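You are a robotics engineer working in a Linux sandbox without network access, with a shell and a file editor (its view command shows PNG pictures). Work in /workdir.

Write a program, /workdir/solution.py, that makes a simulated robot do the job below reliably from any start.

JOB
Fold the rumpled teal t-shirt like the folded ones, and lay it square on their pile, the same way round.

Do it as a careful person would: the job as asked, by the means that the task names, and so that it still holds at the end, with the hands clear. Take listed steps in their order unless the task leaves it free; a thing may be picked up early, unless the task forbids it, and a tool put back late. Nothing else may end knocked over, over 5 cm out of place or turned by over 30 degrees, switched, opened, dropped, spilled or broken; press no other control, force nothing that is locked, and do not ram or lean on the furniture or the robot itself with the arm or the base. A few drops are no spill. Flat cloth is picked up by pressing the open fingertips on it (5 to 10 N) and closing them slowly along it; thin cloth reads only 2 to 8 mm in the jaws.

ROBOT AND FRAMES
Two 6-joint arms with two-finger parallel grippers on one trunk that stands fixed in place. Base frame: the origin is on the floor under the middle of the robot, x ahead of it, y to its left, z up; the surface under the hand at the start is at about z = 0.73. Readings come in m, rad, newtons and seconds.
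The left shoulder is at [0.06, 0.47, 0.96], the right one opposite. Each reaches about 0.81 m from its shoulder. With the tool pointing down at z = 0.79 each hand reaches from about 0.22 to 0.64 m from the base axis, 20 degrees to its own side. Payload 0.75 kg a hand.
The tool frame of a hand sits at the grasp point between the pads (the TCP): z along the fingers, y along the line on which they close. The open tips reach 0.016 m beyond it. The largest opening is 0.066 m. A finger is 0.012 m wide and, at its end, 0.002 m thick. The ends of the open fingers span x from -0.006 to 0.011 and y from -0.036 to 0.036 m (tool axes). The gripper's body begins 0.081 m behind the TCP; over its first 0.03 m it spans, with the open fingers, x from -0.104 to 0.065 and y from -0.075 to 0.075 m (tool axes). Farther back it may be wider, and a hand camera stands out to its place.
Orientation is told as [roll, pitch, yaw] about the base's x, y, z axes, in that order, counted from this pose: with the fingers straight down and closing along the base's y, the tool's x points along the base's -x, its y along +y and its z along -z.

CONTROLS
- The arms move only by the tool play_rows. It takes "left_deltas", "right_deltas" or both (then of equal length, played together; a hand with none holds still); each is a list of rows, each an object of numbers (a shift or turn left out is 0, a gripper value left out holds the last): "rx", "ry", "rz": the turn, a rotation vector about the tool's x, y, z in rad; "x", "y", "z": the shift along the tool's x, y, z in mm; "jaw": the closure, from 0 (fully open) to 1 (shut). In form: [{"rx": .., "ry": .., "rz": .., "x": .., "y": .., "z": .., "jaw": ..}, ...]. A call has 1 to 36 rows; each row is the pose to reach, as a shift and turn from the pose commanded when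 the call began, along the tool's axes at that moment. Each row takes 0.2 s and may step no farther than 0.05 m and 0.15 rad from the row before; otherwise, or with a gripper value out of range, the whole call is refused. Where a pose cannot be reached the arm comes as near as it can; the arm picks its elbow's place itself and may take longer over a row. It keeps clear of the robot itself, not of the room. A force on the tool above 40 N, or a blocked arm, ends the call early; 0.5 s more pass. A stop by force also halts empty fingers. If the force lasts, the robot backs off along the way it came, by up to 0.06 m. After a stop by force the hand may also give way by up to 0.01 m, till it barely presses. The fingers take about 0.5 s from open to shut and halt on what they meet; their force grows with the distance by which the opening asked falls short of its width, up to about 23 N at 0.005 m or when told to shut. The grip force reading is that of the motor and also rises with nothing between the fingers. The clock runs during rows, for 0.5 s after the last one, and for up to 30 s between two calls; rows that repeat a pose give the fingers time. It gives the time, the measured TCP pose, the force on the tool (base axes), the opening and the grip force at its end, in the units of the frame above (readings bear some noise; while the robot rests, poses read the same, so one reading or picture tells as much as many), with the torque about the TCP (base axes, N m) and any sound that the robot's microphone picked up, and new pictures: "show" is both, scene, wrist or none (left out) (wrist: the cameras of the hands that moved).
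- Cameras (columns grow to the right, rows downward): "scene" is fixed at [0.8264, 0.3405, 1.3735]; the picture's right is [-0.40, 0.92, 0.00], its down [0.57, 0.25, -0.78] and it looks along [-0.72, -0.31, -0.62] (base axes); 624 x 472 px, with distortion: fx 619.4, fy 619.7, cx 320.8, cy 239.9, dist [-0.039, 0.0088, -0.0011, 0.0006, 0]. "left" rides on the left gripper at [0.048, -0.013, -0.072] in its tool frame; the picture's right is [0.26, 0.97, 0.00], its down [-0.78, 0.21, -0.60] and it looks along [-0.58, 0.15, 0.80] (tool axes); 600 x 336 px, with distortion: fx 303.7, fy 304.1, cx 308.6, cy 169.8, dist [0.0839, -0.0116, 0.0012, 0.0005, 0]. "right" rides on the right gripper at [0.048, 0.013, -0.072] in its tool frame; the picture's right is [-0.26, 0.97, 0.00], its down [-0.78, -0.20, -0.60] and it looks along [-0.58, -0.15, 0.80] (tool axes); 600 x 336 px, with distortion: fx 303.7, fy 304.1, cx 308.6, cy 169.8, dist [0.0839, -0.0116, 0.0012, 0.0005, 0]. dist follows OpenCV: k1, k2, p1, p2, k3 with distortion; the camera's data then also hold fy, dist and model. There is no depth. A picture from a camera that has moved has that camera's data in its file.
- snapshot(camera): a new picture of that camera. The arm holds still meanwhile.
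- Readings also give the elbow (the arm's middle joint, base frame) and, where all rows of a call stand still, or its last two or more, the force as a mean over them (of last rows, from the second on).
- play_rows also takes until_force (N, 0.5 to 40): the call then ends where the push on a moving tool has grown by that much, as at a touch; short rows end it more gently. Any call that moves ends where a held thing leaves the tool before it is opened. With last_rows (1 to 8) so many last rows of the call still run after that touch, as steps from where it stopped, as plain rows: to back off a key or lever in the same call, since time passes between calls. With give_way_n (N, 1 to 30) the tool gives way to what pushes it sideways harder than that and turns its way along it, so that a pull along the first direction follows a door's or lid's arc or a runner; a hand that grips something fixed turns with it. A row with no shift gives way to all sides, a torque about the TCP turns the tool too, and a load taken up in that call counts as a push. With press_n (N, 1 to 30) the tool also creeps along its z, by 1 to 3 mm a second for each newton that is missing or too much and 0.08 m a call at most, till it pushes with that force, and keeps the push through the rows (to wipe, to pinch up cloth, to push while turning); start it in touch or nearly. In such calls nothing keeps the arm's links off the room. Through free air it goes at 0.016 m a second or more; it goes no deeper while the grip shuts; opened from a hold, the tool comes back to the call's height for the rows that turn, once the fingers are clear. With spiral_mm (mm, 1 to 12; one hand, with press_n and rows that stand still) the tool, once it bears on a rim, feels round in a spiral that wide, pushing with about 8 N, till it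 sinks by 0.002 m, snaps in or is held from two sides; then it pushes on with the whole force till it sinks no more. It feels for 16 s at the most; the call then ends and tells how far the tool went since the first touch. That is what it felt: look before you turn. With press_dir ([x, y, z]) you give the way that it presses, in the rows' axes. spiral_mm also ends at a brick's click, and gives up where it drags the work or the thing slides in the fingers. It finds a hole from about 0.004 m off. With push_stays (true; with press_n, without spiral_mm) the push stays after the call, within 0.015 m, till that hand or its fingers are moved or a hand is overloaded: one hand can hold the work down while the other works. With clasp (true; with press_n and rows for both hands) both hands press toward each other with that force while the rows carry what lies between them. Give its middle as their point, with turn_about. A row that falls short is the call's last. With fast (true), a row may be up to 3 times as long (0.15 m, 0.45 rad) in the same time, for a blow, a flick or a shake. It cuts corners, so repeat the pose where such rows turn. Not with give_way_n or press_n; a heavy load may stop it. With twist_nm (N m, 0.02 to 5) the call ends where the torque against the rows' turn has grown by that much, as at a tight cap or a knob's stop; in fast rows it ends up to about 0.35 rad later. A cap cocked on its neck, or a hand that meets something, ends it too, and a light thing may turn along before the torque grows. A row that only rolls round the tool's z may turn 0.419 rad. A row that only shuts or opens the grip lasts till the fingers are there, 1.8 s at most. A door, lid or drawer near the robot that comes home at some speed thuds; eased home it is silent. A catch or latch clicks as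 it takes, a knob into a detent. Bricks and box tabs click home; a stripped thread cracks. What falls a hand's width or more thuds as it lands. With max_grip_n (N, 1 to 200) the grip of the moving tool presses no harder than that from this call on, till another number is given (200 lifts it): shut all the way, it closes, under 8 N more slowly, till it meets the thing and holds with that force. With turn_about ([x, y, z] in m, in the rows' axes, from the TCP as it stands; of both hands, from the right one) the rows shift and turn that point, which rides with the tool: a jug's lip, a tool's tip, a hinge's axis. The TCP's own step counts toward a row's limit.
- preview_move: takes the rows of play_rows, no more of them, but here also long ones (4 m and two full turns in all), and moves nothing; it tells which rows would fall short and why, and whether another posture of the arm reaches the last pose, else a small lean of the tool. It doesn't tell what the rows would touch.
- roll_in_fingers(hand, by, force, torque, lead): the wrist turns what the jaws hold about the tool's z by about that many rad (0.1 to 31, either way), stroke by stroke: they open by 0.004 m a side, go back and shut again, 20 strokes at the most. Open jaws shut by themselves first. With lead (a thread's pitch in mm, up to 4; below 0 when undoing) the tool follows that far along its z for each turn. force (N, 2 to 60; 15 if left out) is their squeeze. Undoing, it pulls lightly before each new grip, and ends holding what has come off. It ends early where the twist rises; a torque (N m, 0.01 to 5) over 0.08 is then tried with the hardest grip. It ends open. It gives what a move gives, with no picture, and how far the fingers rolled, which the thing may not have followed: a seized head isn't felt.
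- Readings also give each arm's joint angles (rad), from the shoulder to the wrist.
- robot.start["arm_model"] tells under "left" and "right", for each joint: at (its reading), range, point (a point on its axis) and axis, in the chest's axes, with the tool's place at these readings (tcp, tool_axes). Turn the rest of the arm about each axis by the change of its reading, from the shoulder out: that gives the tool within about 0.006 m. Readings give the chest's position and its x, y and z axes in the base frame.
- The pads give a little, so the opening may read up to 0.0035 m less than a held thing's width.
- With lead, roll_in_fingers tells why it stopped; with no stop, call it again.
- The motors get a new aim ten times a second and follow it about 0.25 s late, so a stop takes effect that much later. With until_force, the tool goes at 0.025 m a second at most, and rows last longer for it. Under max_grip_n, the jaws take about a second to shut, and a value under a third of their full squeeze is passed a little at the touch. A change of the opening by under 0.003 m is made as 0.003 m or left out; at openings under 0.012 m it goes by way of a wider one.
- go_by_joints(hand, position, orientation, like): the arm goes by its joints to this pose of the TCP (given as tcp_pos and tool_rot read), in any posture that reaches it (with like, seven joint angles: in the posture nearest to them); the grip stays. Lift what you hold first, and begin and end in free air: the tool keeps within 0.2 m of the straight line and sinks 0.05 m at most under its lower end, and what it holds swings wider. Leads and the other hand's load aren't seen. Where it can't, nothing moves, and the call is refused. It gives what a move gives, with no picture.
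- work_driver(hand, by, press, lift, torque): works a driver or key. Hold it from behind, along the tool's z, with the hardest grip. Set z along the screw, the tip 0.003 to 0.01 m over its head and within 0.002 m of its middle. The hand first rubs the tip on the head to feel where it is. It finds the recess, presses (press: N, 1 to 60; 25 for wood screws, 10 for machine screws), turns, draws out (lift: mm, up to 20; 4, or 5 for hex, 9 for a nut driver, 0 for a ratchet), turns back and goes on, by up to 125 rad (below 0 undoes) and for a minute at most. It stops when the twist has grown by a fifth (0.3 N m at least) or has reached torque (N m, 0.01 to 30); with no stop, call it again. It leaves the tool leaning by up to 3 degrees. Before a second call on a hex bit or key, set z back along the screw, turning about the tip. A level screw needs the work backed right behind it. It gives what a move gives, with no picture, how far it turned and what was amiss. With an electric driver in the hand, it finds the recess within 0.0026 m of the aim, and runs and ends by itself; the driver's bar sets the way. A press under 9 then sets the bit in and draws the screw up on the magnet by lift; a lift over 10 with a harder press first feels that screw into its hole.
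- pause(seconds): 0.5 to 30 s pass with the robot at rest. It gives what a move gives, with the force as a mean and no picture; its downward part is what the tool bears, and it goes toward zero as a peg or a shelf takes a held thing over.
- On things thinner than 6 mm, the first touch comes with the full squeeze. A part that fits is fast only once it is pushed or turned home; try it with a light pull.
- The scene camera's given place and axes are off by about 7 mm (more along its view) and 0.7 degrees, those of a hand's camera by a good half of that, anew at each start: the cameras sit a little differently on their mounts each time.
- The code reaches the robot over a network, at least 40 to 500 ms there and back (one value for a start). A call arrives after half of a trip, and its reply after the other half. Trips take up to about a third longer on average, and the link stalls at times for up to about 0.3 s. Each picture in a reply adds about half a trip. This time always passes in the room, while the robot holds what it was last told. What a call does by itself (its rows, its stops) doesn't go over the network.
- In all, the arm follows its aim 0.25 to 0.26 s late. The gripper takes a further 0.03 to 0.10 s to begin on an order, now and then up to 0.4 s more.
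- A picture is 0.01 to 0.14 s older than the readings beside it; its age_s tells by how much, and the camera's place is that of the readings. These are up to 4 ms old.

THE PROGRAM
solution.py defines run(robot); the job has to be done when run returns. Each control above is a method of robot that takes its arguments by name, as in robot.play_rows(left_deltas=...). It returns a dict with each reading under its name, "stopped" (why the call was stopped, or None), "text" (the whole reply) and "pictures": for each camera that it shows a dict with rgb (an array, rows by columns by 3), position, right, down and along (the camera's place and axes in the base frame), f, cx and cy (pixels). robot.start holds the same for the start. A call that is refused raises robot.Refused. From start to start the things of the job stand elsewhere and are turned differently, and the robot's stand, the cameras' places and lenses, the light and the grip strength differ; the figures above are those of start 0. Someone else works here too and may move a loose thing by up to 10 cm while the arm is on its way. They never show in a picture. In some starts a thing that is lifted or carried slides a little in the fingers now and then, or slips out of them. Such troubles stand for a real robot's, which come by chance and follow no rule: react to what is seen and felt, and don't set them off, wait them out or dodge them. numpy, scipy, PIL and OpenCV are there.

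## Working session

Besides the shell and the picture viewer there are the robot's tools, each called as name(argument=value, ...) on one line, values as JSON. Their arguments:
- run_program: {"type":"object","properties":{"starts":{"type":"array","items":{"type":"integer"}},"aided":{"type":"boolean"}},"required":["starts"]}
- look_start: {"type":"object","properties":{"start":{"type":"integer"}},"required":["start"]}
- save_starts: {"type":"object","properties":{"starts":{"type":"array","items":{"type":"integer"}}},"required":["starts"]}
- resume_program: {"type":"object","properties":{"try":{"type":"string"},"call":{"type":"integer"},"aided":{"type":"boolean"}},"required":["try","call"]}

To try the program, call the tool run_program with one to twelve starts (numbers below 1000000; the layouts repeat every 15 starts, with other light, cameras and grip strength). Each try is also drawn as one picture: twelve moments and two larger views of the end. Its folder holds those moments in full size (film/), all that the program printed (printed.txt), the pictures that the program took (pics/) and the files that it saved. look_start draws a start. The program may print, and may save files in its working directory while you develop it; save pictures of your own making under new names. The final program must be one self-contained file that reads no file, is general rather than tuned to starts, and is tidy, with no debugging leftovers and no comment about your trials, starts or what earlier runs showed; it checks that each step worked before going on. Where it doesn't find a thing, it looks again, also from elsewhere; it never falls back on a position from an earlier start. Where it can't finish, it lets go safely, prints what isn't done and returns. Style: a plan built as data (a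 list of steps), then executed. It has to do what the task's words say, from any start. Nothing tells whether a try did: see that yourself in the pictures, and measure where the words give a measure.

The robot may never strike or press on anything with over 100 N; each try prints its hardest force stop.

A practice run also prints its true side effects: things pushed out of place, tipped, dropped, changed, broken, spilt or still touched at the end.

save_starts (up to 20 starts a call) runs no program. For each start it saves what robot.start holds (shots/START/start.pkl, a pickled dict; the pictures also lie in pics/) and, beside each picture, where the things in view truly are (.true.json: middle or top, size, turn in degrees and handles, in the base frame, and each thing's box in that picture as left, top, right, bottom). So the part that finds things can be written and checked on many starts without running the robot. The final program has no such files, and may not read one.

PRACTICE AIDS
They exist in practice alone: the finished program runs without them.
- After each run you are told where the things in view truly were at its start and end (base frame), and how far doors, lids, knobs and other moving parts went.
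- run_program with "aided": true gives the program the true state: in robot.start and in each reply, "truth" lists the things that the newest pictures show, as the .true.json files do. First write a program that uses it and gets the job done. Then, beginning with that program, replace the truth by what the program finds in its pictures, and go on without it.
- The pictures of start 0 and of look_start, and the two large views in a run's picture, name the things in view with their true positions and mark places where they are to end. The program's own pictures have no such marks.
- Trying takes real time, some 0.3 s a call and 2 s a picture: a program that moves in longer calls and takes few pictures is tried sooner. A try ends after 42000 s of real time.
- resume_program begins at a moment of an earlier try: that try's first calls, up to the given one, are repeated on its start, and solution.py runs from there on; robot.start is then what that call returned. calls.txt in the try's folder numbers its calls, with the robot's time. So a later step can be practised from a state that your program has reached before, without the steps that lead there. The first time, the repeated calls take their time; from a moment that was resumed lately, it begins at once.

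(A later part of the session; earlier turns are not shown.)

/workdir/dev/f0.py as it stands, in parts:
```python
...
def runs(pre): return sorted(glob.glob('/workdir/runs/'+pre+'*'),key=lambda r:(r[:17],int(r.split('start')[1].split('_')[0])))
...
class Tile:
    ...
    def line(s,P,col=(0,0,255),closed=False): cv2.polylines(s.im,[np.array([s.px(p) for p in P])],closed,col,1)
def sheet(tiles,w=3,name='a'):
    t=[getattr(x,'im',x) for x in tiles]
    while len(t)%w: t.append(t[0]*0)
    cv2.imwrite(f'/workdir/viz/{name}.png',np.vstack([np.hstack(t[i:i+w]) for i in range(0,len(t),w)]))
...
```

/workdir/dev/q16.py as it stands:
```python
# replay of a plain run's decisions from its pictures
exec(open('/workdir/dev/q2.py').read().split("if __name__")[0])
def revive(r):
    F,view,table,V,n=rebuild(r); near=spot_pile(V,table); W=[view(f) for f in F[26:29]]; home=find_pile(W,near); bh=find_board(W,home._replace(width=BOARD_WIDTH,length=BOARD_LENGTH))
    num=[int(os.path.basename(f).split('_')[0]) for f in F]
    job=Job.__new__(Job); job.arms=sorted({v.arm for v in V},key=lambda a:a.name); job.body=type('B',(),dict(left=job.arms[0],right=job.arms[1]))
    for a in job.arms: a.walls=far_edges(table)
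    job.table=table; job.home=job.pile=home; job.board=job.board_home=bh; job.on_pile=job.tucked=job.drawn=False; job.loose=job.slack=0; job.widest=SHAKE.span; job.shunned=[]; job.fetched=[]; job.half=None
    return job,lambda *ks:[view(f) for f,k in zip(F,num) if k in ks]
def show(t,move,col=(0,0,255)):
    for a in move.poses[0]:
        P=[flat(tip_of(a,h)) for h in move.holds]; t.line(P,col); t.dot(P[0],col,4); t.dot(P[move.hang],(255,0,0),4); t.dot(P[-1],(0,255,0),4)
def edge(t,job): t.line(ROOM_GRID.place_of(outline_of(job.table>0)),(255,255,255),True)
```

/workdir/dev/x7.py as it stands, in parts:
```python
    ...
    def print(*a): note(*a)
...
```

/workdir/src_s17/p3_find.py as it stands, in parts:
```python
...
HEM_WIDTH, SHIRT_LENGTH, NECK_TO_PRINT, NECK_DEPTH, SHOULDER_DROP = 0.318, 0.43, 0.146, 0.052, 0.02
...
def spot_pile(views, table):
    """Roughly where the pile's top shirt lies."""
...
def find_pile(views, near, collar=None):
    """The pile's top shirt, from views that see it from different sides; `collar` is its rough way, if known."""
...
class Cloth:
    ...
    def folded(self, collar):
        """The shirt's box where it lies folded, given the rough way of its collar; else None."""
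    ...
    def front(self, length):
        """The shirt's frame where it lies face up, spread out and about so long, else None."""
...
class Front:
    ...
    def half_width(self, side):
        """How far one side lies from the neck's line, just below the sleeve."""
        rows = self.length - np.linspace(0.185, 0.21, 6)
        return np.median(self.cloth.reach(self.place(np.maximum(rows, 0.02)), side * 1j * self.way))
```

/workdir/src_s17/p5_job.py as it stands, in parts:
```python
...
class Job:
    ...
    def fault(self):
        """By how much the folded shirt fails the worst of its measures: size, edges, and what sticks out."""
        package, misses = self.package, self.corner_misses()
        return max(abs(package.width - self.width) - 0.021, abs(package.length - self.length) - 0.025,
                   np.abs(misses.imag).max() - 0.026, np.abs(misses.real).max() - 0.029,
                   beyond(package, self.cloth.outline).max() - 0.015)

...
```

View /workdir/viz/a.png

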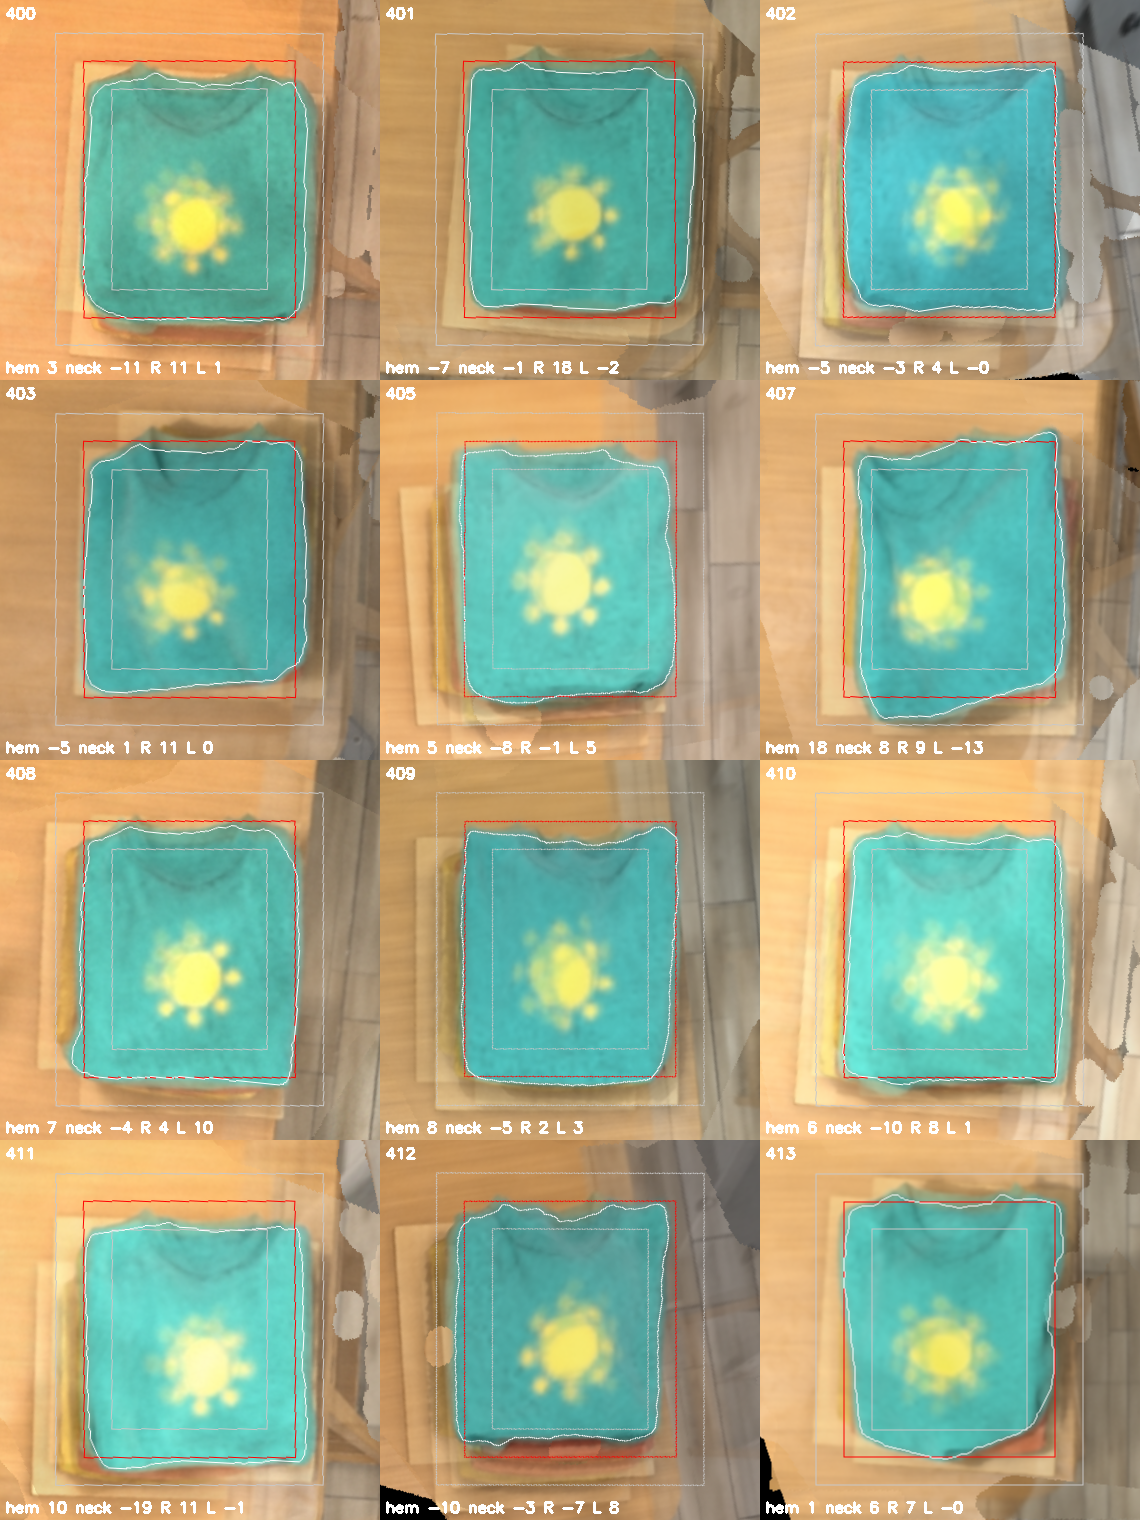

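View /workdir/viz/b.png

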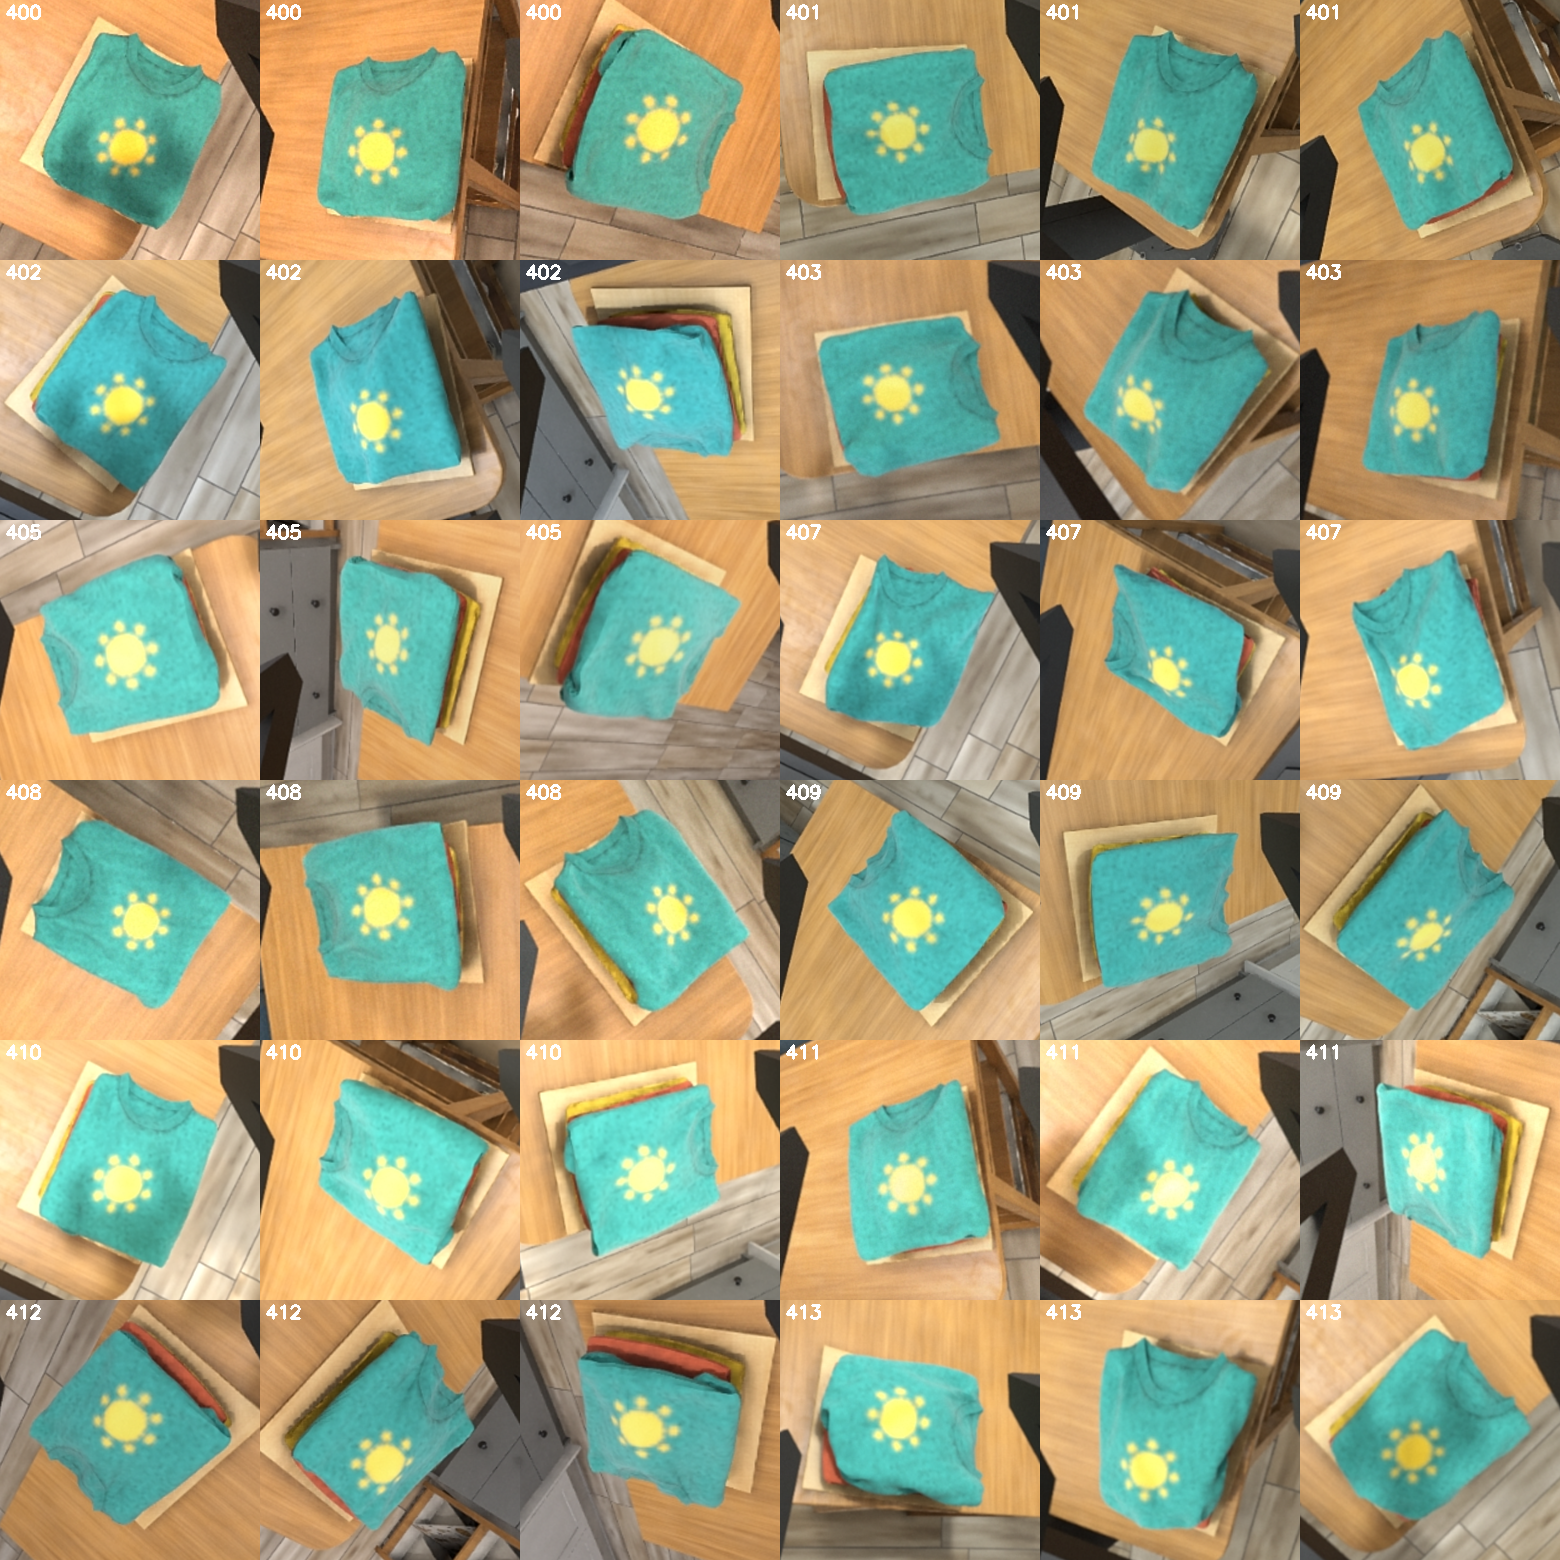

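```bash
cd /workdir && cat dev/q2.py; echo ------; cat dev/q15.py; echo -----; cat dev/q2.sh; for s in 407 413; do ls runs/055_start$s/pics | grep png | sed 's/.png//;s/_left/L/;s/_right/R/' | tr '\n' ' '; echo; done
```

```text
# rebuild the views of plain runs, calibrate again and measure the final fold against the pile: q2.py PREFIX first count name
exec(open('/workdir/dev/f0.py').read())
import json,re
def rebuild(r):
    arms={'left':Arm('left',1),'right':Arm('right',-1)}
    F=[f for f in sorted(glob.glob(r+'/pics/*.png'),key=lambda f:(int(os.path.basename(f).split('_')[0]),f)) if 'scene' not in f and '/000_' not in f]
    def view(f):
        a=arms[f.split('_')[-1][:-4]]; p=json.load(open(f[:-3]+'json')); p['rgb']=np.ascontiguousarray(cv2.imread(f)[...,::-1]); s=a.side
        M=np.array([[0.26*s,0.97,0],[-0.78,0.205*s,-0.6],[-0.58,0.15*s,0.8]]).T; M=Rotation.from_matrix(M).as_matrix()
        C=Rotation.from_matrix(np.stack([p['right'],p['down'],p['along']],1)).as_matrix(); A=C@M.T
        a.read=Pose(np.array(p['position'])-A@np.array([0.048,-0.013*s,-0.072]),A); a.angles=a.solve(*a.read)[0]; a.width=0.066
        return View(a,p)
    V=[view(f) for f in F[:26]]; A=list(arms.values())
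    for a in A: mask_fingers(a,V)
    n=len(calibrate(A,V)); table=find_table(V) if n>=10 else None
    if table is None:
        V+=[view(f) for f in F[26:52]]
        for a in A: mask_fingers(a,V)
        n=len(calibrate(A,V)); table=find_table(V); F=F[26:]
    return F,view,table,V,n
if __name__=='__main__':
  T=[]
  for r in runs(sys.argv[1])[int(sys.argv[2]):][:int(sys.argv[3])]:
    if 'Done:' not in open(r+'/printed.txt').read(): T.append(np.zeros((380,380,3),np.uint8)); continue
    F,view,table,V,n=rebuild(r); near=spot_pile(V,table); W=[view(f) for f in F[26:29]]
    home=find_pile(W,near); bh=find_board(W,home._replace(width=BOARD_WIDTH,length=BOARD_LENGTH)); pile,board=home,bh
    # the last three pictures in a row of one hand that show the orange top
    num=[int(os.path.basename(f).split('_')[0]) for f in F]; single=[num.count(k)==1 for k in num]
    big=[single[i] and (view(f).orange>0).sum()>5000 for i,f in enumerate(F)]
    for i in range(len(F)-3,28,-1):
        if all(big[i:i+3]):
            W=[view(f) for f in F[i:i+3]]; nr=spot_pile(W,table); p=nr is not None and find_pile(W,nr)
            b=p and find_board(W,carried(bh,home,p))
            if b and abs(p.top-home.top)<0.008 and abs(p.width-home.width)<0.01: pile,board=p,b; break
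    W=[view(f) for f in F[-3:]]; C=_Cloth(W,table,0.798); K=C.folded(home.collar)
    b=find_board(W,carried(board,pile,K)); P=carried(pile,board,b or carried(board,pile,K))._replace(width=0.189,length=0.229); N=380
    t=Tile(W,P.middle,0.17*1.45,0.798,int(N*1.45),''); t.line(box(P),(0,0,255),True); m=t.n
    for d in (-0.025,0.025): t.line(box(P._replace(width=P.width+2*d,length=P.length+2*d)),(200,200,200),True)
    t.line(C.outline,(255,255,255),True); L=(C.outline-P.middle)/P.collar*1000
    M=cv2.getRotationMatrix2D((m/2,m/2),-np.degrees(np.angle(P.collar)),1); M[:,2]-=(m-N)/2
    im=cv2.warpAffine(t.im,M,(N,N)); e=(L.real.min()+114.5,L.real.max()-114.5,L.imag.min()+94.5,L.imag.max()-94.5)
    s='hem %.0f neck %.0f R %.0f L %.0f'%(-e[0],e[1],-e[2],e[3]); cv2.putText(im,r.split('start')[1],(5,18),0,0.5,(255,255,255),2); cv2.putText(im,s,(5,N-8),0,0.5,(255,255,255),2); T.append(im)
    print(r.split('start')[1],'cal',n,s,'| size %.0fx%.0f turn %.0f out %.0f'%(K.width*1e3,K.length*1e3,np.degrees(np.angle(K.collar/P.collar)),beyond(K,C.outline).max()*1e3),
      '| ctr',np.round(C.middle,3),'board','%.0fmm %.0fdeg'%(abs(b.middle-bh.middle)*1e3,np.degrees(np.angle(b.collar/bh.collar))) if b else None,'pile %.0fmm'%(abs(P.middle-home.middle)*1e3),'rel',np.round(1e3*((pile.middle-board.middle)/board.collar-(home.middle-bh.middle)/bh.collar)),flush=True)
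  sheet(T,3,sys.argv[4])
------
# chosen pictures of a run: q15.py RUN 107l,108r,... [scale] [name]
exec(open('/workdir/dev/f0.py').read())
r=runs(sys.argv[1])[0]; s=float(sys.argv[3]) if len(sys.argv)>3 else 0.62; T=[]
for n in sys.argv[2].split(','):
    f=f"{r}/pics/{int(n[:-1]):03d}_{'left' if n[-1]=='l' else 'right'}.png"
    t=cv2.resize(cv2.imread(f),None,fx=s,fy=s,interpolation=cv2.INTER_AREA); cv2.putText(t,n,(5,16),0,0.5,(255,255,255),2); T.append(t)
sheet(T,int(1500/(600*s)),sys.argv[4] if len(sys.argv)>4 else 'a')
-----
cd /workdir
(python dev/q2.py $1 0 6 a > /tmp/a.txt 2>&1 & python dev/q2.py $1 6 6 b > /tmp/b.txt 2>&1; wait); cat /tmp/a.txt /tmp/b.txt; python -c "
import cv2,numpy as np
cv2.imwrite('/workdir/viz/a.png',np.vstack([cv2.imread('/workdir/viz/a.png'),cv2.imread('/workdir/viz/b.png')]))"
000L 000R 000_scene 001L 001R 002L 002R 004L 004R 005L 005R 007L 007R 008L 008R 009L 009R 011L 011R 012L 012R 014L 014R 015L 015R 016L 016R 018L 018R 022R 023R 025R 028L 028R 029L 029R 030L 030R 034L 034R 043L 043R 044L 044R 046L 046R 049L 049R 055L 055R 056L 056R 057L 057R 061L 061R 068L 068R 070L 070R 071L 071R 072R 074R 075R 082R 084R 085R 092R 093R 095R 102R 103R 104R 112R 113R 114R 121R 122R 123R 130R 131R 132R 139R 140R 142R 143L 143R 144L 144R 145L 145R 148L 148R 154R 156R 157R 159L 159R 166R 167R 168R 170L 170R 178R 179R 180R 183L 183R 189R 190R 191R 201R 202R 203R 206L 206R 214R 215R 216R 219L 219R 225R 226R 227R 237R 238R 239R 240R 241R 242R 249R 250R 251R 258R 259R 260R 266R 267R 268R 275R 276R 277R 284R 285R 286R 287R 288R 289R 
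000L 000R 000_scene 001L 001R 002L 002R 004L 004R 005L 005R 006L 006R 008L 008R 009L 009R 010L 010R 012L 012R 013L 013R 015L 015R 016L 016R 017L 017R 022R 023R 025R 026L 026R 028L 028R 029L 029R 032L 032R 041L 041R 042L 042R 044L 044R 047L 047R 053L 053R 055L 055R 056L 056R 059L 059R 065L 065R 066L 066R 067L 067R 069R 070R 071R 079R 080R 081R 091R 092R 093R 100R 101R 103R 110R 111R 112R 113L 113R 114L 114R 116L 116R 118L 118R 125R 126R 127R 131L 131R 138R 139R 140R 150R 151R 152R 153R 154R 156R 163R 164R 165R 174R 175R 176R 183R 184R 185R 186R 187R 188R 
```

```bash
cd /workdir && cat src/p3_find.py
```

```text
# ---------------------------------------------------------------- finding things

ROOM_GRID = Grid(0.05 - 0.9j, 1.2 + 0.7j, 0.004)
CLOTH_GRID = Grid(0.08 - 0.7j, 1.0 + 0.6j, 0.002)
CLOTH_Z = TABLE_Z + 0.005

# The small t-shirt as it lies flat.
HEM_WIDTH, SHIRT_LENGTH, NECK_TO_PRINT, NECK_DEPTH, SHOULDER_DROP = 0.318, 0.43, 0.146, 0.052, 0.02

# The board under the pile.
BOARD_WIDTH, BOARD_LENGTH, BOARD_Z = 0.21, 0.25, TABLE_Z + 0.008

# A folded shirt, or the board under it: its middle, the direction of its collar, its size and the height of its top.
Folded = namedtuple("Folded", "middle collar width length top")


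def some(folded, index):
    """Picks from a Folded that holds many places at once."""
    return folded._replace(middle=np.ravel(folded.middle)[index], collar=np.ravel(folded.collar)[index])


def carried(folded, before, after):
    """Where one thing comes to lie when it moves along with another."""
    slant = after.collar / before.collar
    return folded._replace(middle=after.middle + slant * (folded.middle - before.middle), collar=slant * folded.collar)


def corners_of(folded):
    return folded.middle + folded.collar * (np.array([1, 1, -1, -1]) * folded.length
                                            + np.array([1j, -1j, -1j, 1j]) * folded.width) / 2


def beyond(folded, points):
    """How far these points lie outside a folded shirt's box."""
    local = (points - folded.middle) / folded.collar
    return np.maximum(np.abs(local.real) - folded.length / 2, np.abs(local.imag) - folded.width / 2)


def mosaic(views, grid, z, *kinds):
    """Blend of the views' layers on a plane, the nearest and steepest counting most; and the views per cell."""
    total, weights, count = 0, 0, 0
    for view in views:
        seen, *layers = view.chart(grid, z, *(getattr(view, kind) for kind in kinds))
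        weight = seen * (0.002 / view.footprint(grid.points)) ** 3
        total, weights, count = total + weight * np.array(layers), weights + weight, count + seen
    return (*(total / (weights + 1e-9)), count)


def find_table(views):
    """How far each cell of ROOM_GRID lies inside the table's edge.

    The table is where the views' grain agrees, and the wood of the same colour that adjoins it.
    """
    textures = np.array([grain(view)[0] for view in views])
    pairs = np.abs(textures).sum(0) ** 2 - (textures ** 2).sum(0)
    agreement = blur(textures.sum(0) ** 2 - (textures ** 2).sum(0), 6) / (blur(pairs, 6) + 1)
    sure = morph(GRAIN_GRID.sample(np.pad(agreement[2:-2, 2:-2], 2), ROOM_GRID.points) > 0.65, cv2.MORPH_OPEN, 6)
    sure = filled(outline_of(morph(sure, cv2.MORPH_ERODE, 3)), ROOM_GRID.shape)
    if sure.sum() * ROOM_GRID.cell ** 2 < 0.06:
        return None
    wood, blueness, count = mosaic(views, ROOM_GRID, TABLE_Z, "wood", "blueness")
    alike = (wood > 0.7) & (count >= 2) & (blueness < np.median(blueness[sure & (wood > 0.7)]) + 0.11)
    _, patches = cv2.connectedComponents(morph(alike | sure, cv2.MORPH_OPEN, 6).astype(np.uint8))
    hull = cv2.convexHull(outline_of(patches == np.bincount(patches[sure]).argmax()))
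    box = filled(cv2.boxPoints(cv2.minAreaRect(hull)).round().astype(np.int32)[:, None], ROOM_GRID.shape)
    return ROOM_GRID.depth(filled(hull, ROOM_GRID.shape) | morph(box, cv2.MORPH_OPEN, 28))


def far_edges(table):
    """The edges of the table that face away from the robot."""
    corners = ROOM_GRID.place_of(cv2.boxPoints(cv2.minAreaRect(outline_of(table > 0)))[:, None])
    middles = (corners + np.roll(corners, 1)) / 2
    edges = map(Wall, middles, unit(middles - corners.mean()))
    return [edge for edge in edges if edge.outward.real > 0.3]


def spot_pile(views, table):
    """Roughly where the pile's top shirt lies."""
    orange, _ = mosaic(views, ROOM_GRID, TABLE_Z + 0.04, "orange")
    contour = outline_of(morph((orange > 0.5) & (table > -0.08), cv2.MORPH_OPEN, 6))
    if contour is None or cv2.contourArea(contour) * ROOM_GRID.cell ** 2 < 0.01:
        return None
    return ROOM_GRID.points[filled(contour, ROOM_GRID.shape)].mean()


def evenly(points):
    """An outline anticlockwise, smoothed, with a point every 2 mm."""
    if np.sum(points.conj() * np.roll(points, -1)).imag < 0:
        points = points[::-1]
    points = sum(np.roll(points, k) for k in (-1, 0, 1)) / 3
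    arc = np.r_[0, np.cumsum(np.abs(np.roll(points, -1) - points))]
    return np.interp(np.arange(0, arc[-1], 0.002), arc, np.r_[points, points[:1]])


def fit_rectangle(points):
    """Middle, long direction, width and length of the box that most of an outline follows."""
    ways = np.exp(1j * np.radians(np.arange(0, 180, 0.5)))
    local = points * ways.conj()[:, None]
    local = np.array([local.real, local.imag])
    low, high = (np.percentile(local, share, axis=2) for share in (8, 92))
    size, off = high - low, np.minimum(np.abs(local - low[..., None]), np.abs(local - high[..., None]))
    best = np.argmin(np.where(size[0] >= size[1], np.minimum(off.min(0) ** 2, 0.008 ** 2).sum(1), np.inf))
    return complex(*(low + high)[:, best] / 2) * ways[best], ways[best], size[1, best], size[0, best]


def find_pile(views, near, collar=None):
    """The pile's top shirt, from views that see it from different sides; `collar` is its rough way, if known."""
    grid = Grid(near - 0.22 - 0.22j, near + 0.22 + 0.22j, 0.002)

    def agreement(z):
        charts = [view.chart(grid, z, view.orange > 0) for view in views]
        count, hits = sum(seen for seen, _ in charts), sum(seen * orange for seen, orange in charts)
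        return ((hits > count - 0.5) & (count >= 2)).sum() / (((hits > 0.5) & (count >= 2)).sum() + 1)

    z = max(TABLE_Z + np.arange(0.01, 0.12, 0.002), key=agreement)
    orange, shade, count = mosaic(views, grid, z, "orange", "shade")
    mask = morph(orange > 0.6, cv2.MORPH_OPEN, 2)
    contour = outline_of(mask)
    if contour is None or len(contour) < 200 or (grid.sample(count, grid.place_of(contour)) < 1).mean() > 0.03:
        return None
    outline = evenly(grid.place_of(contour))
    middle, way, width, length = fit_rectangle(outline)
    inside = morph(mask, cv2.MORPH_ERODE, 3)
    lines = np.abs(blur(shade, 0.8) - blur(shade, 2.5))
    local = (grid.points - middle) / way
    ends = [lines[inside & (np.abs(local.imag) < 0.06) & (np.abs(sign * local.real - length / 2 + 0.035) < 0.03)].mean()
            for sign in (1, -1)]
    if not (0.12 < width < length < 0.3 and (collar or max(ends) > 1.3 * min(ends))):
        return None
    way *= np.sign((way / collar).real if collar else ends[0] - ends[1])
    along = ((outline - middle) / way).real
    return Folded(middle + way * (along.max() - length / 2) / 2, way, width, along.max() + length / 2, z + 0.011)


def find_board(views, guess):
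    """The board under a pile, by the edges of its paler wood; None unless a side and an end show.

    Shadows and blurred cloth show edges too, so an edge has to be the clearer the further it lies from the guess.
    """
    grid = Grid(guess.middle - 0.24 - 0.24j, guess.middle + 0.24 + 0.24j, 0.002)
    rises, count = 0, 0
    for view in views:
        cloth = (view.orange > 0) | morph(view.teal, cv2.MORPH_DILATE, 3)
        seen, pale, cloth = view.chart(grid, BOARD_Z, view.shade + view.blueness, cloth)
        bare = morph(seen & (cloth < 0.5), cv2.MORPH_ERODE, 1)
        down, across = np.gradient(blur(pale, 0.8))
        rises, count = rises + bare * (down + 1j * across) / np.hypot(np.hypot(down, across), 0.04), count + bare
    rises = rises / (count + 0.5)
    corners = corners_of(Folded(0, 1, BOARD_WIDTH, BOARD_LENGTH, BOARD_Z))
    edges, inwards = np.linspace(corners, np.roll(corners, 1), 32)[1:-1], 1j * unit(np.roll(corners, 1) - corners)
    middles = Grid(guess.middle - 0.056 - 0.056j, guess.middle + 0.056 + 0.056j, 0.002).points.ravel()
    fits = []
    for collar in guess.collar * np.exp(1j * np.radians(np.arange(-20, 21))):
        support = (grid.sample(rises, middles[:, None, None] + collar * edges) / (collar * inwards)).real.mean(1)
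        merits = support.sum(1) - 20 * np.clip(np.abs(middles - guess.middle) - 0.008, 0, 0.02)
        best = merits.argmax()
        fits.append((merits[best], support[best], Folded(middles[best], collar, BOARD_WIDTH, BOARD_LENGTH, BOARD_Z)))
    _, support, board = max(fits, key=lambda fit: fit[0])
    return board if min(support[::2].max(), support[1::2].max()) > 0.2 else None


class Cloth:
    """The teal shirt as it lies: its outline, and the print if that shows."""

    def __init__(self, views, table, z=CLOTH_Z):
        grid, self.z = CLOTH_GRID, z
        teal, yellow, shade, count = mosaic(views, grid, z, "teal", "yellow", "shade")
        body = morph(teal > 0.7, cv2.MORPH_OPEN, 1)
        around = morph(body, cv2.MORPH_CLOSE, 22)
        _, patches = cv2.connectedComponents((yellow > 0.5).astype(np.uint8))
        emblem = (yellow > 0.5) & around & ~np.isin(patches, patches[~morph(around, cv2.MORPH_DILATE, 12)])
        contour = outline_of(morph(body | emblem | (teal + yellow > 0.7) & morph(emblem, cv2.MORPH_DILATE, 2),
                                   cv2.MORPH_CLOSE, 1))
        self.mask = filled(contour, grid.shape)
        self.area = self.mask.sum() * grid.cell ** 2
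        self.whole = self.area > 0.008 and (count[morph(self.mask, cv2.MORPH_DILATE, 3)] == 0).sum() < 25
        self.firm = self.mask & (ROOM_GRID.sample(table, grid.points) > 0.012)
        if self.area == 0:
            return
        self.middle = grid.points[self.mask].mean()
        self.depth = grid.depth(self.mask)
        self.outline = evenly(grid.place_of(contour))
        self.plain = plain = morph(self.mask & ~morph(emblem, cv2.MORPH_DILATE, 2), cv2.MORPH_ERODE, 2)
        self.creases = plain * (blur(shade * plain, 3) / (blur(plain, 3) + 1e-3)
                                - blur(shade * plain, 0.7) / (blur(plain, 0.7) + 1e-3))
        disc = morph(morph(emblem, cv2.MORPH_CLOSE, 13) & (teal < 0.5) & self.mask, cv2.MORPH_OPEN, 8)
        self.emblem = grid.points[disc].mean() if disc.sum() * grid.cell ** 2 > 0.0012 else None

    def inside(self, points):
        return CLOTH_GRID.sample(self.depth, points)

    def has_moved(self, views, spots):
        """Whether these views show bare table around the spots, where the cloth lay."""
        wood, yellow, _ = mosaic(views, CLOTH_GRID, self.z, "wood", "yellow")
        near = np.abs(CLOTH_GRID.points[..., None] - spots).min(-1) < 0.09
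        covered = near & (self.depth > 0.01) & self.plain & self.firm
        return morph(covered & (wood > 0.8) & (yellow < 0.2), cv2.MORPH_OPEN, 3).sum() > 80

    def nearest(self, point, depth=0.0):
        """The spot nearest to a point that lies this deep inside the cloth and has the table under it."""
        cells = CLOTH_GRID.points[self.firm & (self.depth > min(depth, self.depth[self.firm].max() / 2))]
        return cells[np.abs(cells - point).argmin()]

    def within(self, tip, inset):
        """The spot at which to pinch a tip of the outline."""
        cells = CLOTH_GRID.points[self.mask]
        return self.nearest(tip + inset * unit(cells[np.abs(cells - tip) < 0.04].mean() - tip))

    def tips(self, inset):
        """Two spots just inside the ends of the cloth's longest extent."""
        spans = np.abs(self.outline[:, None] - self.outline)
        return [self.within(tip, inset) for tip in self.outline[list(np.unravel_index(spans.argmax(), spans.shape))]]

    def other_tips(self, inset):
        """A spot in the corner that lies furthest from the line through the tips, and one in the tip across from it."""
        tips = self.tips(inset)
        corner = self.outline[np.abs(((self.outline - tips[0]) / unit(tips[1] - tips[0])).imag).argmax()]
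        return self.within(corner, inset), max(tips, key=lambda tip: abs(tip - corner))

    def corners(self, span=15):
        """Indices of the outline's outward corners, and the angles it turns by there."""
        line = self.outline
        bend = np.angle((np.roll(line, -span) - line) / (line - np.roll(line, span)))
        peak = np.max([np.roll(bend, k) for k in range(-span // 2, span // 2 + 1)], 0)
        found = np.flatnonzero((bend == peak) & (bend > 0.7))
        return found, bend[found]

    def hem(self):
        """The stretch of the outline, corner to corner, that is the hem; None if it does not show."""
        line, best = self.outline, (1.0, None)
        corners, _ = self.corners()
        for first in corners:
            for last in corners:
                edge = np.roll(line, -first)[:(last - first) % len(line) + 1]
                chord = edge[-1] - edge[0]
                if not -0.045 < abs(chord) - HEM_WIDTH < 0.03:
                    continue
                way = unit(chord)
                bow = np.abs(((edge - edge[0]) / way).imag).max()
                behind = edge[0] + chord * np.linspace(0.1, 0.9, 17)[:, None] + 1j * way * np.linspace(0.025, 0.12, 8)
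                sides = [np.roll(line, -index)[step * 25] - line[index] for index, step in ((first, -1), (last, 1))]
                skew = max(abs(np.angle(side / (1j * way))) for side in sides)
                border = edge[10:-10, None] + 1j * way * np.arange(0.012, 0.03, 0.001)
                stitches = CLOTH_GRID.sample(self.creases, border)
                doubt = (((abs(chord) - HEM_WIDTH) / 0.06) ** 2 + (bow / 0.04) ** 2 + (skew / 0.9) ** 2
                         + 5 * (self.inside(behind) < 0).mean() + 0.5 * (stitches.mean(0).max() < 0.008))
                if doubt < best[0]:
                    best = (doubt, edge)
        return best[1]

    def reach(self, points, way, limit=0.4):
        """How far the cloth goes on from each of these points in one direction."""
        steps = np.arange(0, limit, 0.001)
        outside = self.inside(np.asarray(points)[..., None] + np.asarray(way)[..., None] * steps) < 0
        return np.where(outside.any(-1), steps[outside.argmax(-1)], limit)

    def ends(self, way, offset, inset):
        """The points just inside the ends of a halved shirt, on a line beside its print, at which it has all layers."""
        start, depths = self.emblem + 1j * way * offset, self.reach(self.emblem + 1j * way * fan(0.06, 13), -way)
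        depth = min(depths[6], np.percentile(depths, 20) + 0.008)
        below, above = self.reach(start, np.array([-way, way]))
        below = np.clip(below, depth - 0.01, depth + 0.01)
        above = min(above, NECK_TO_PRINT - SHOULDER_DROP, SHIRT_LENGTH + 0.01 - NECK_TO_PRINT - depth - below)
        return start + way * np.array([inset - below, above - inset])

    def fold_ends(self, way, side, inset):
        """Two points just inside the fold on one side of the shirt, near its ends."""
        ends = self.ends(way, side * 0.06, inset + 0.004) - 0.04j * side * way
        return ends + 1j * side * way * (self.reach(ends + way * np.array([0.01, -0.02]), 1j * side * way) - 0.018)

    def folded(self, collar):
        """The shirt's box where it lies folded, given the rough way of its collar; else None."""
        middle, way, width, length = fit_rectangle(self.outline)
        if length > 0.3 or self.area < 0.8 * width * length:
            return None
        way = max((way * 1j ** k for k in range(4)), key=lambda way: (collar / way).real)
        local = (self.outline - middle) / way
        crest, neck = np.percentile(local.real, 8), local.real[np.abs(local.imag) < 0.07].max()
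        right, left = np.percentile(local.imag, (8, 92))
        return Folded(middle + way * complex(crest + neck, right + left) / 2, way, left - right, neck - crest, self.z)

    def neck(self, way):
        """The middle of the neck opening, from the collar's seam that curves roughly this way from the print."""
        rise, aside, tilt, curve = (part.ravel() for part in np.meshgrid(
            np.arange(-0.024, 0.017, 0.002), fan(0.05, 51), fan(0.36, 7), (13, 17, 21)))
        across, axis = fan(0.046, 31)[:, None], way * np.exp(1j * tilt)
        lowest = self.emblem + way * (NECK_TO_PRINT - NECK_DEPTH + rise + 1j * aside)
        seam = CLOTH_GRID.sample(self.creases, lowest + axis * (curve * across ** 2 + 1j * across)).clip(-0.03, 0.06)
        best = np.argmax(seam.mean(0) - 3 * aside ** 2 - 0.03 * tilt ** 2)
        return lowest[best] + way * self.reach(lowest[best] + 1j * way * fan(0.065, 27), way, 0.075).max()

    def front(self, length):
        """The shirt's frame where it lies face up, spread out and about so long, else None."""
        if self.emblem is None:
            return None
        ways = np.exp(1j * np.radians(np.arange(0, 360, 2.0)))[:, None]
        starts = self.emblem + 1j * ways * fan(0.05, 11)
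        above, below = self.reach(starts, ways), self.reach(starts, -ways)
        misfit = (np.abs(above - NECK_TO_PRINT) + np.abs(below - length + NECK_TO_PRINT)).mean(1) + 3 * below.std(1)
        if misfit.min() > 0.08:
            return None
        front = Front(self, self.neck(ways[misfit.argmin(), 0]), ways[misfit.argmin(), 0])
        widths = np.array([front.half_width(side) for side in (1, -1)])
        fits = -0.03 < front.length - length < 0.03 and front.bow < 0.015
        return front if fits and widths.min() > 0.135 and widths.max() < 0.195 and widths.sum() > 0.295 else None


class Front:
    """A shirt lying face up, whole or halved; in its frame x runs from the lower edge to the neck, y to the left."""

    def __init__(self, cloth, neck, way):
        across = fan(0.1, 21)
        for _ in range(3):
            depths = NECK_TO_PRINT + cloth.reach(neck + way * (1j * across - NECK_TO_PRINT), -way)
            slant, self.length = np.polyfit(across, depths, 1)
            way = way * unit(1 + 1j * slant)
        self.cloth, self.neck, self.way, self.bow = cloth, neck, way, np.abs(depths - self.length).max()

    def place(self, local):
        return self.neck + self.way * (local - self.length)

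    def half_width(self, side):
        """How far one side lies from the neck's line, just below the sleeve."""
        rows = self.length - np.linspace(0.185, 0.21, 6)
        return np.median(self.cloth.reach(self.place(np.maximum(rows, 0.02)), side * 1j * self.way))
```

```bash
cd /workdir && cat > dev/q17.py <<'EOF'
# states of a plain run, seen from above with the collar up: q17.py RUN "55,56,57;..." name
exec(open('/workdir/dev/q16.py').read())
r=runs(sys.argv[1])[0]; job,get=revive(r); T=[]; N=300
for grp in sys.argv[2].split(';'):
    ks=[int(k) for k in grp.lstrip('t').split(',')]; V=get(*ks); z=0.738 if grp[0]=='t' else 0.795
    C=_Cloth(V,job.table,z); way=1
    if grp[0]=='t':
        f=C.front(SHIRT_LENGTH) or C.front(SHIRT_LENGTH/2+0.01); way=f.way if f else 1; txt='len %.0f bow %.0f w %.0f %.0f'%(f.length*1e3,f.bow*1e3,f.half_width(1)*1e3,f.half_width(-1)*1e3) if f else ''; R=0.27
    else:
        if 'col' not in globals():
            nr=spot_pile(get(*[int(k) for k in sys.argv[4].split(',')]),job.table); P=find_pile(get(*[int(k) for k in sys.argv[4].split(',')]),nr); col=P.collar
        way=col; R=0.19; e=(C.emblem-P.middle)/col-((job.home.length+0.012)/2-NECK_TO_PRINT); txt='print %.0f %.0f'%(e.real*1e3,e.imag*1e3)
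        K=C.folded(col)
        if K:
            job.pile=P; job.cloth=C; job.package=K; txt+=' f %.0f'%(job.fault()*1e3)+' %.0fx%.0f'%(K.width*1e3,K.length*1e3)
    t=Tile(V,C.middle if grp[0]=='t' else P.middle,R*1.45,z,int(N*1.45),''); m=t.n
    if grp[0]!='t': t.line(box(P._replace(width=0.189,length=0.229)),(0,0,255),True)
    M=cv2.getRotationMatrix2D((m/2,m/2),-np.degrees(np.angle(way)),1); M[:,2]-=(m-N)/2
    im=cv2.warpAffine(t.im,M,(N,N)); cv2.putText(im,grp,(5,18),0,0.5,(255,255,255),2); cv2.putText(im,txt,(5,N-8),0,0.5,(255,255,255),2); T.append(im); print(grp,txt)
sheet(T,5,sys.argv[3])
EOF
(python dev/q17.py 055_start407 "t55,56,57;t68,70,71;t143,144,145;154,156,157;166,167,168;178,179,180;189,190,191;201,202,203;214,215,216;225,226,227;237,238,239" a 139,140,142 &
python dev/q17.py 055_start413 "t53,55,56;t65,66,67;t113,114,116;125,126,127;138,139,140;150,151,152" b 110,111,112; wait)
```

```text
t53,55,56 len 434 bow 1 w 139 158
t65,66,67 len 235 bow 4 w 146 172
t113,114,116 len 234 bow 4 w 144 174
125,126,127 print 8 -31 f 9 219x213
138,139,140 print 12 12 f -8 190x231
150,151,152 print 9 8 f -8 189x231
t55,56,57 len 434 bow 2 w 145 157
t68,70,71 len 244 bow 2 w 148 180
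t143,144,145 len 246 bow 2 w 156 174
154,156,157 print -0 -36 f 25 235x242
166,167,168 print -8 3 f 2 190x254
178,179,180 print 16 -40 f 30 240x247
189,190,191 print -6 1 f 3 197x256
201,202,203 print -3 -5 f 5 197x258
214,215,216 print 20 -24 f 41 251x249
225,226,227 print -9 25 f 1 180x254
237,238,239 print -10 22 f -1 181x252
```

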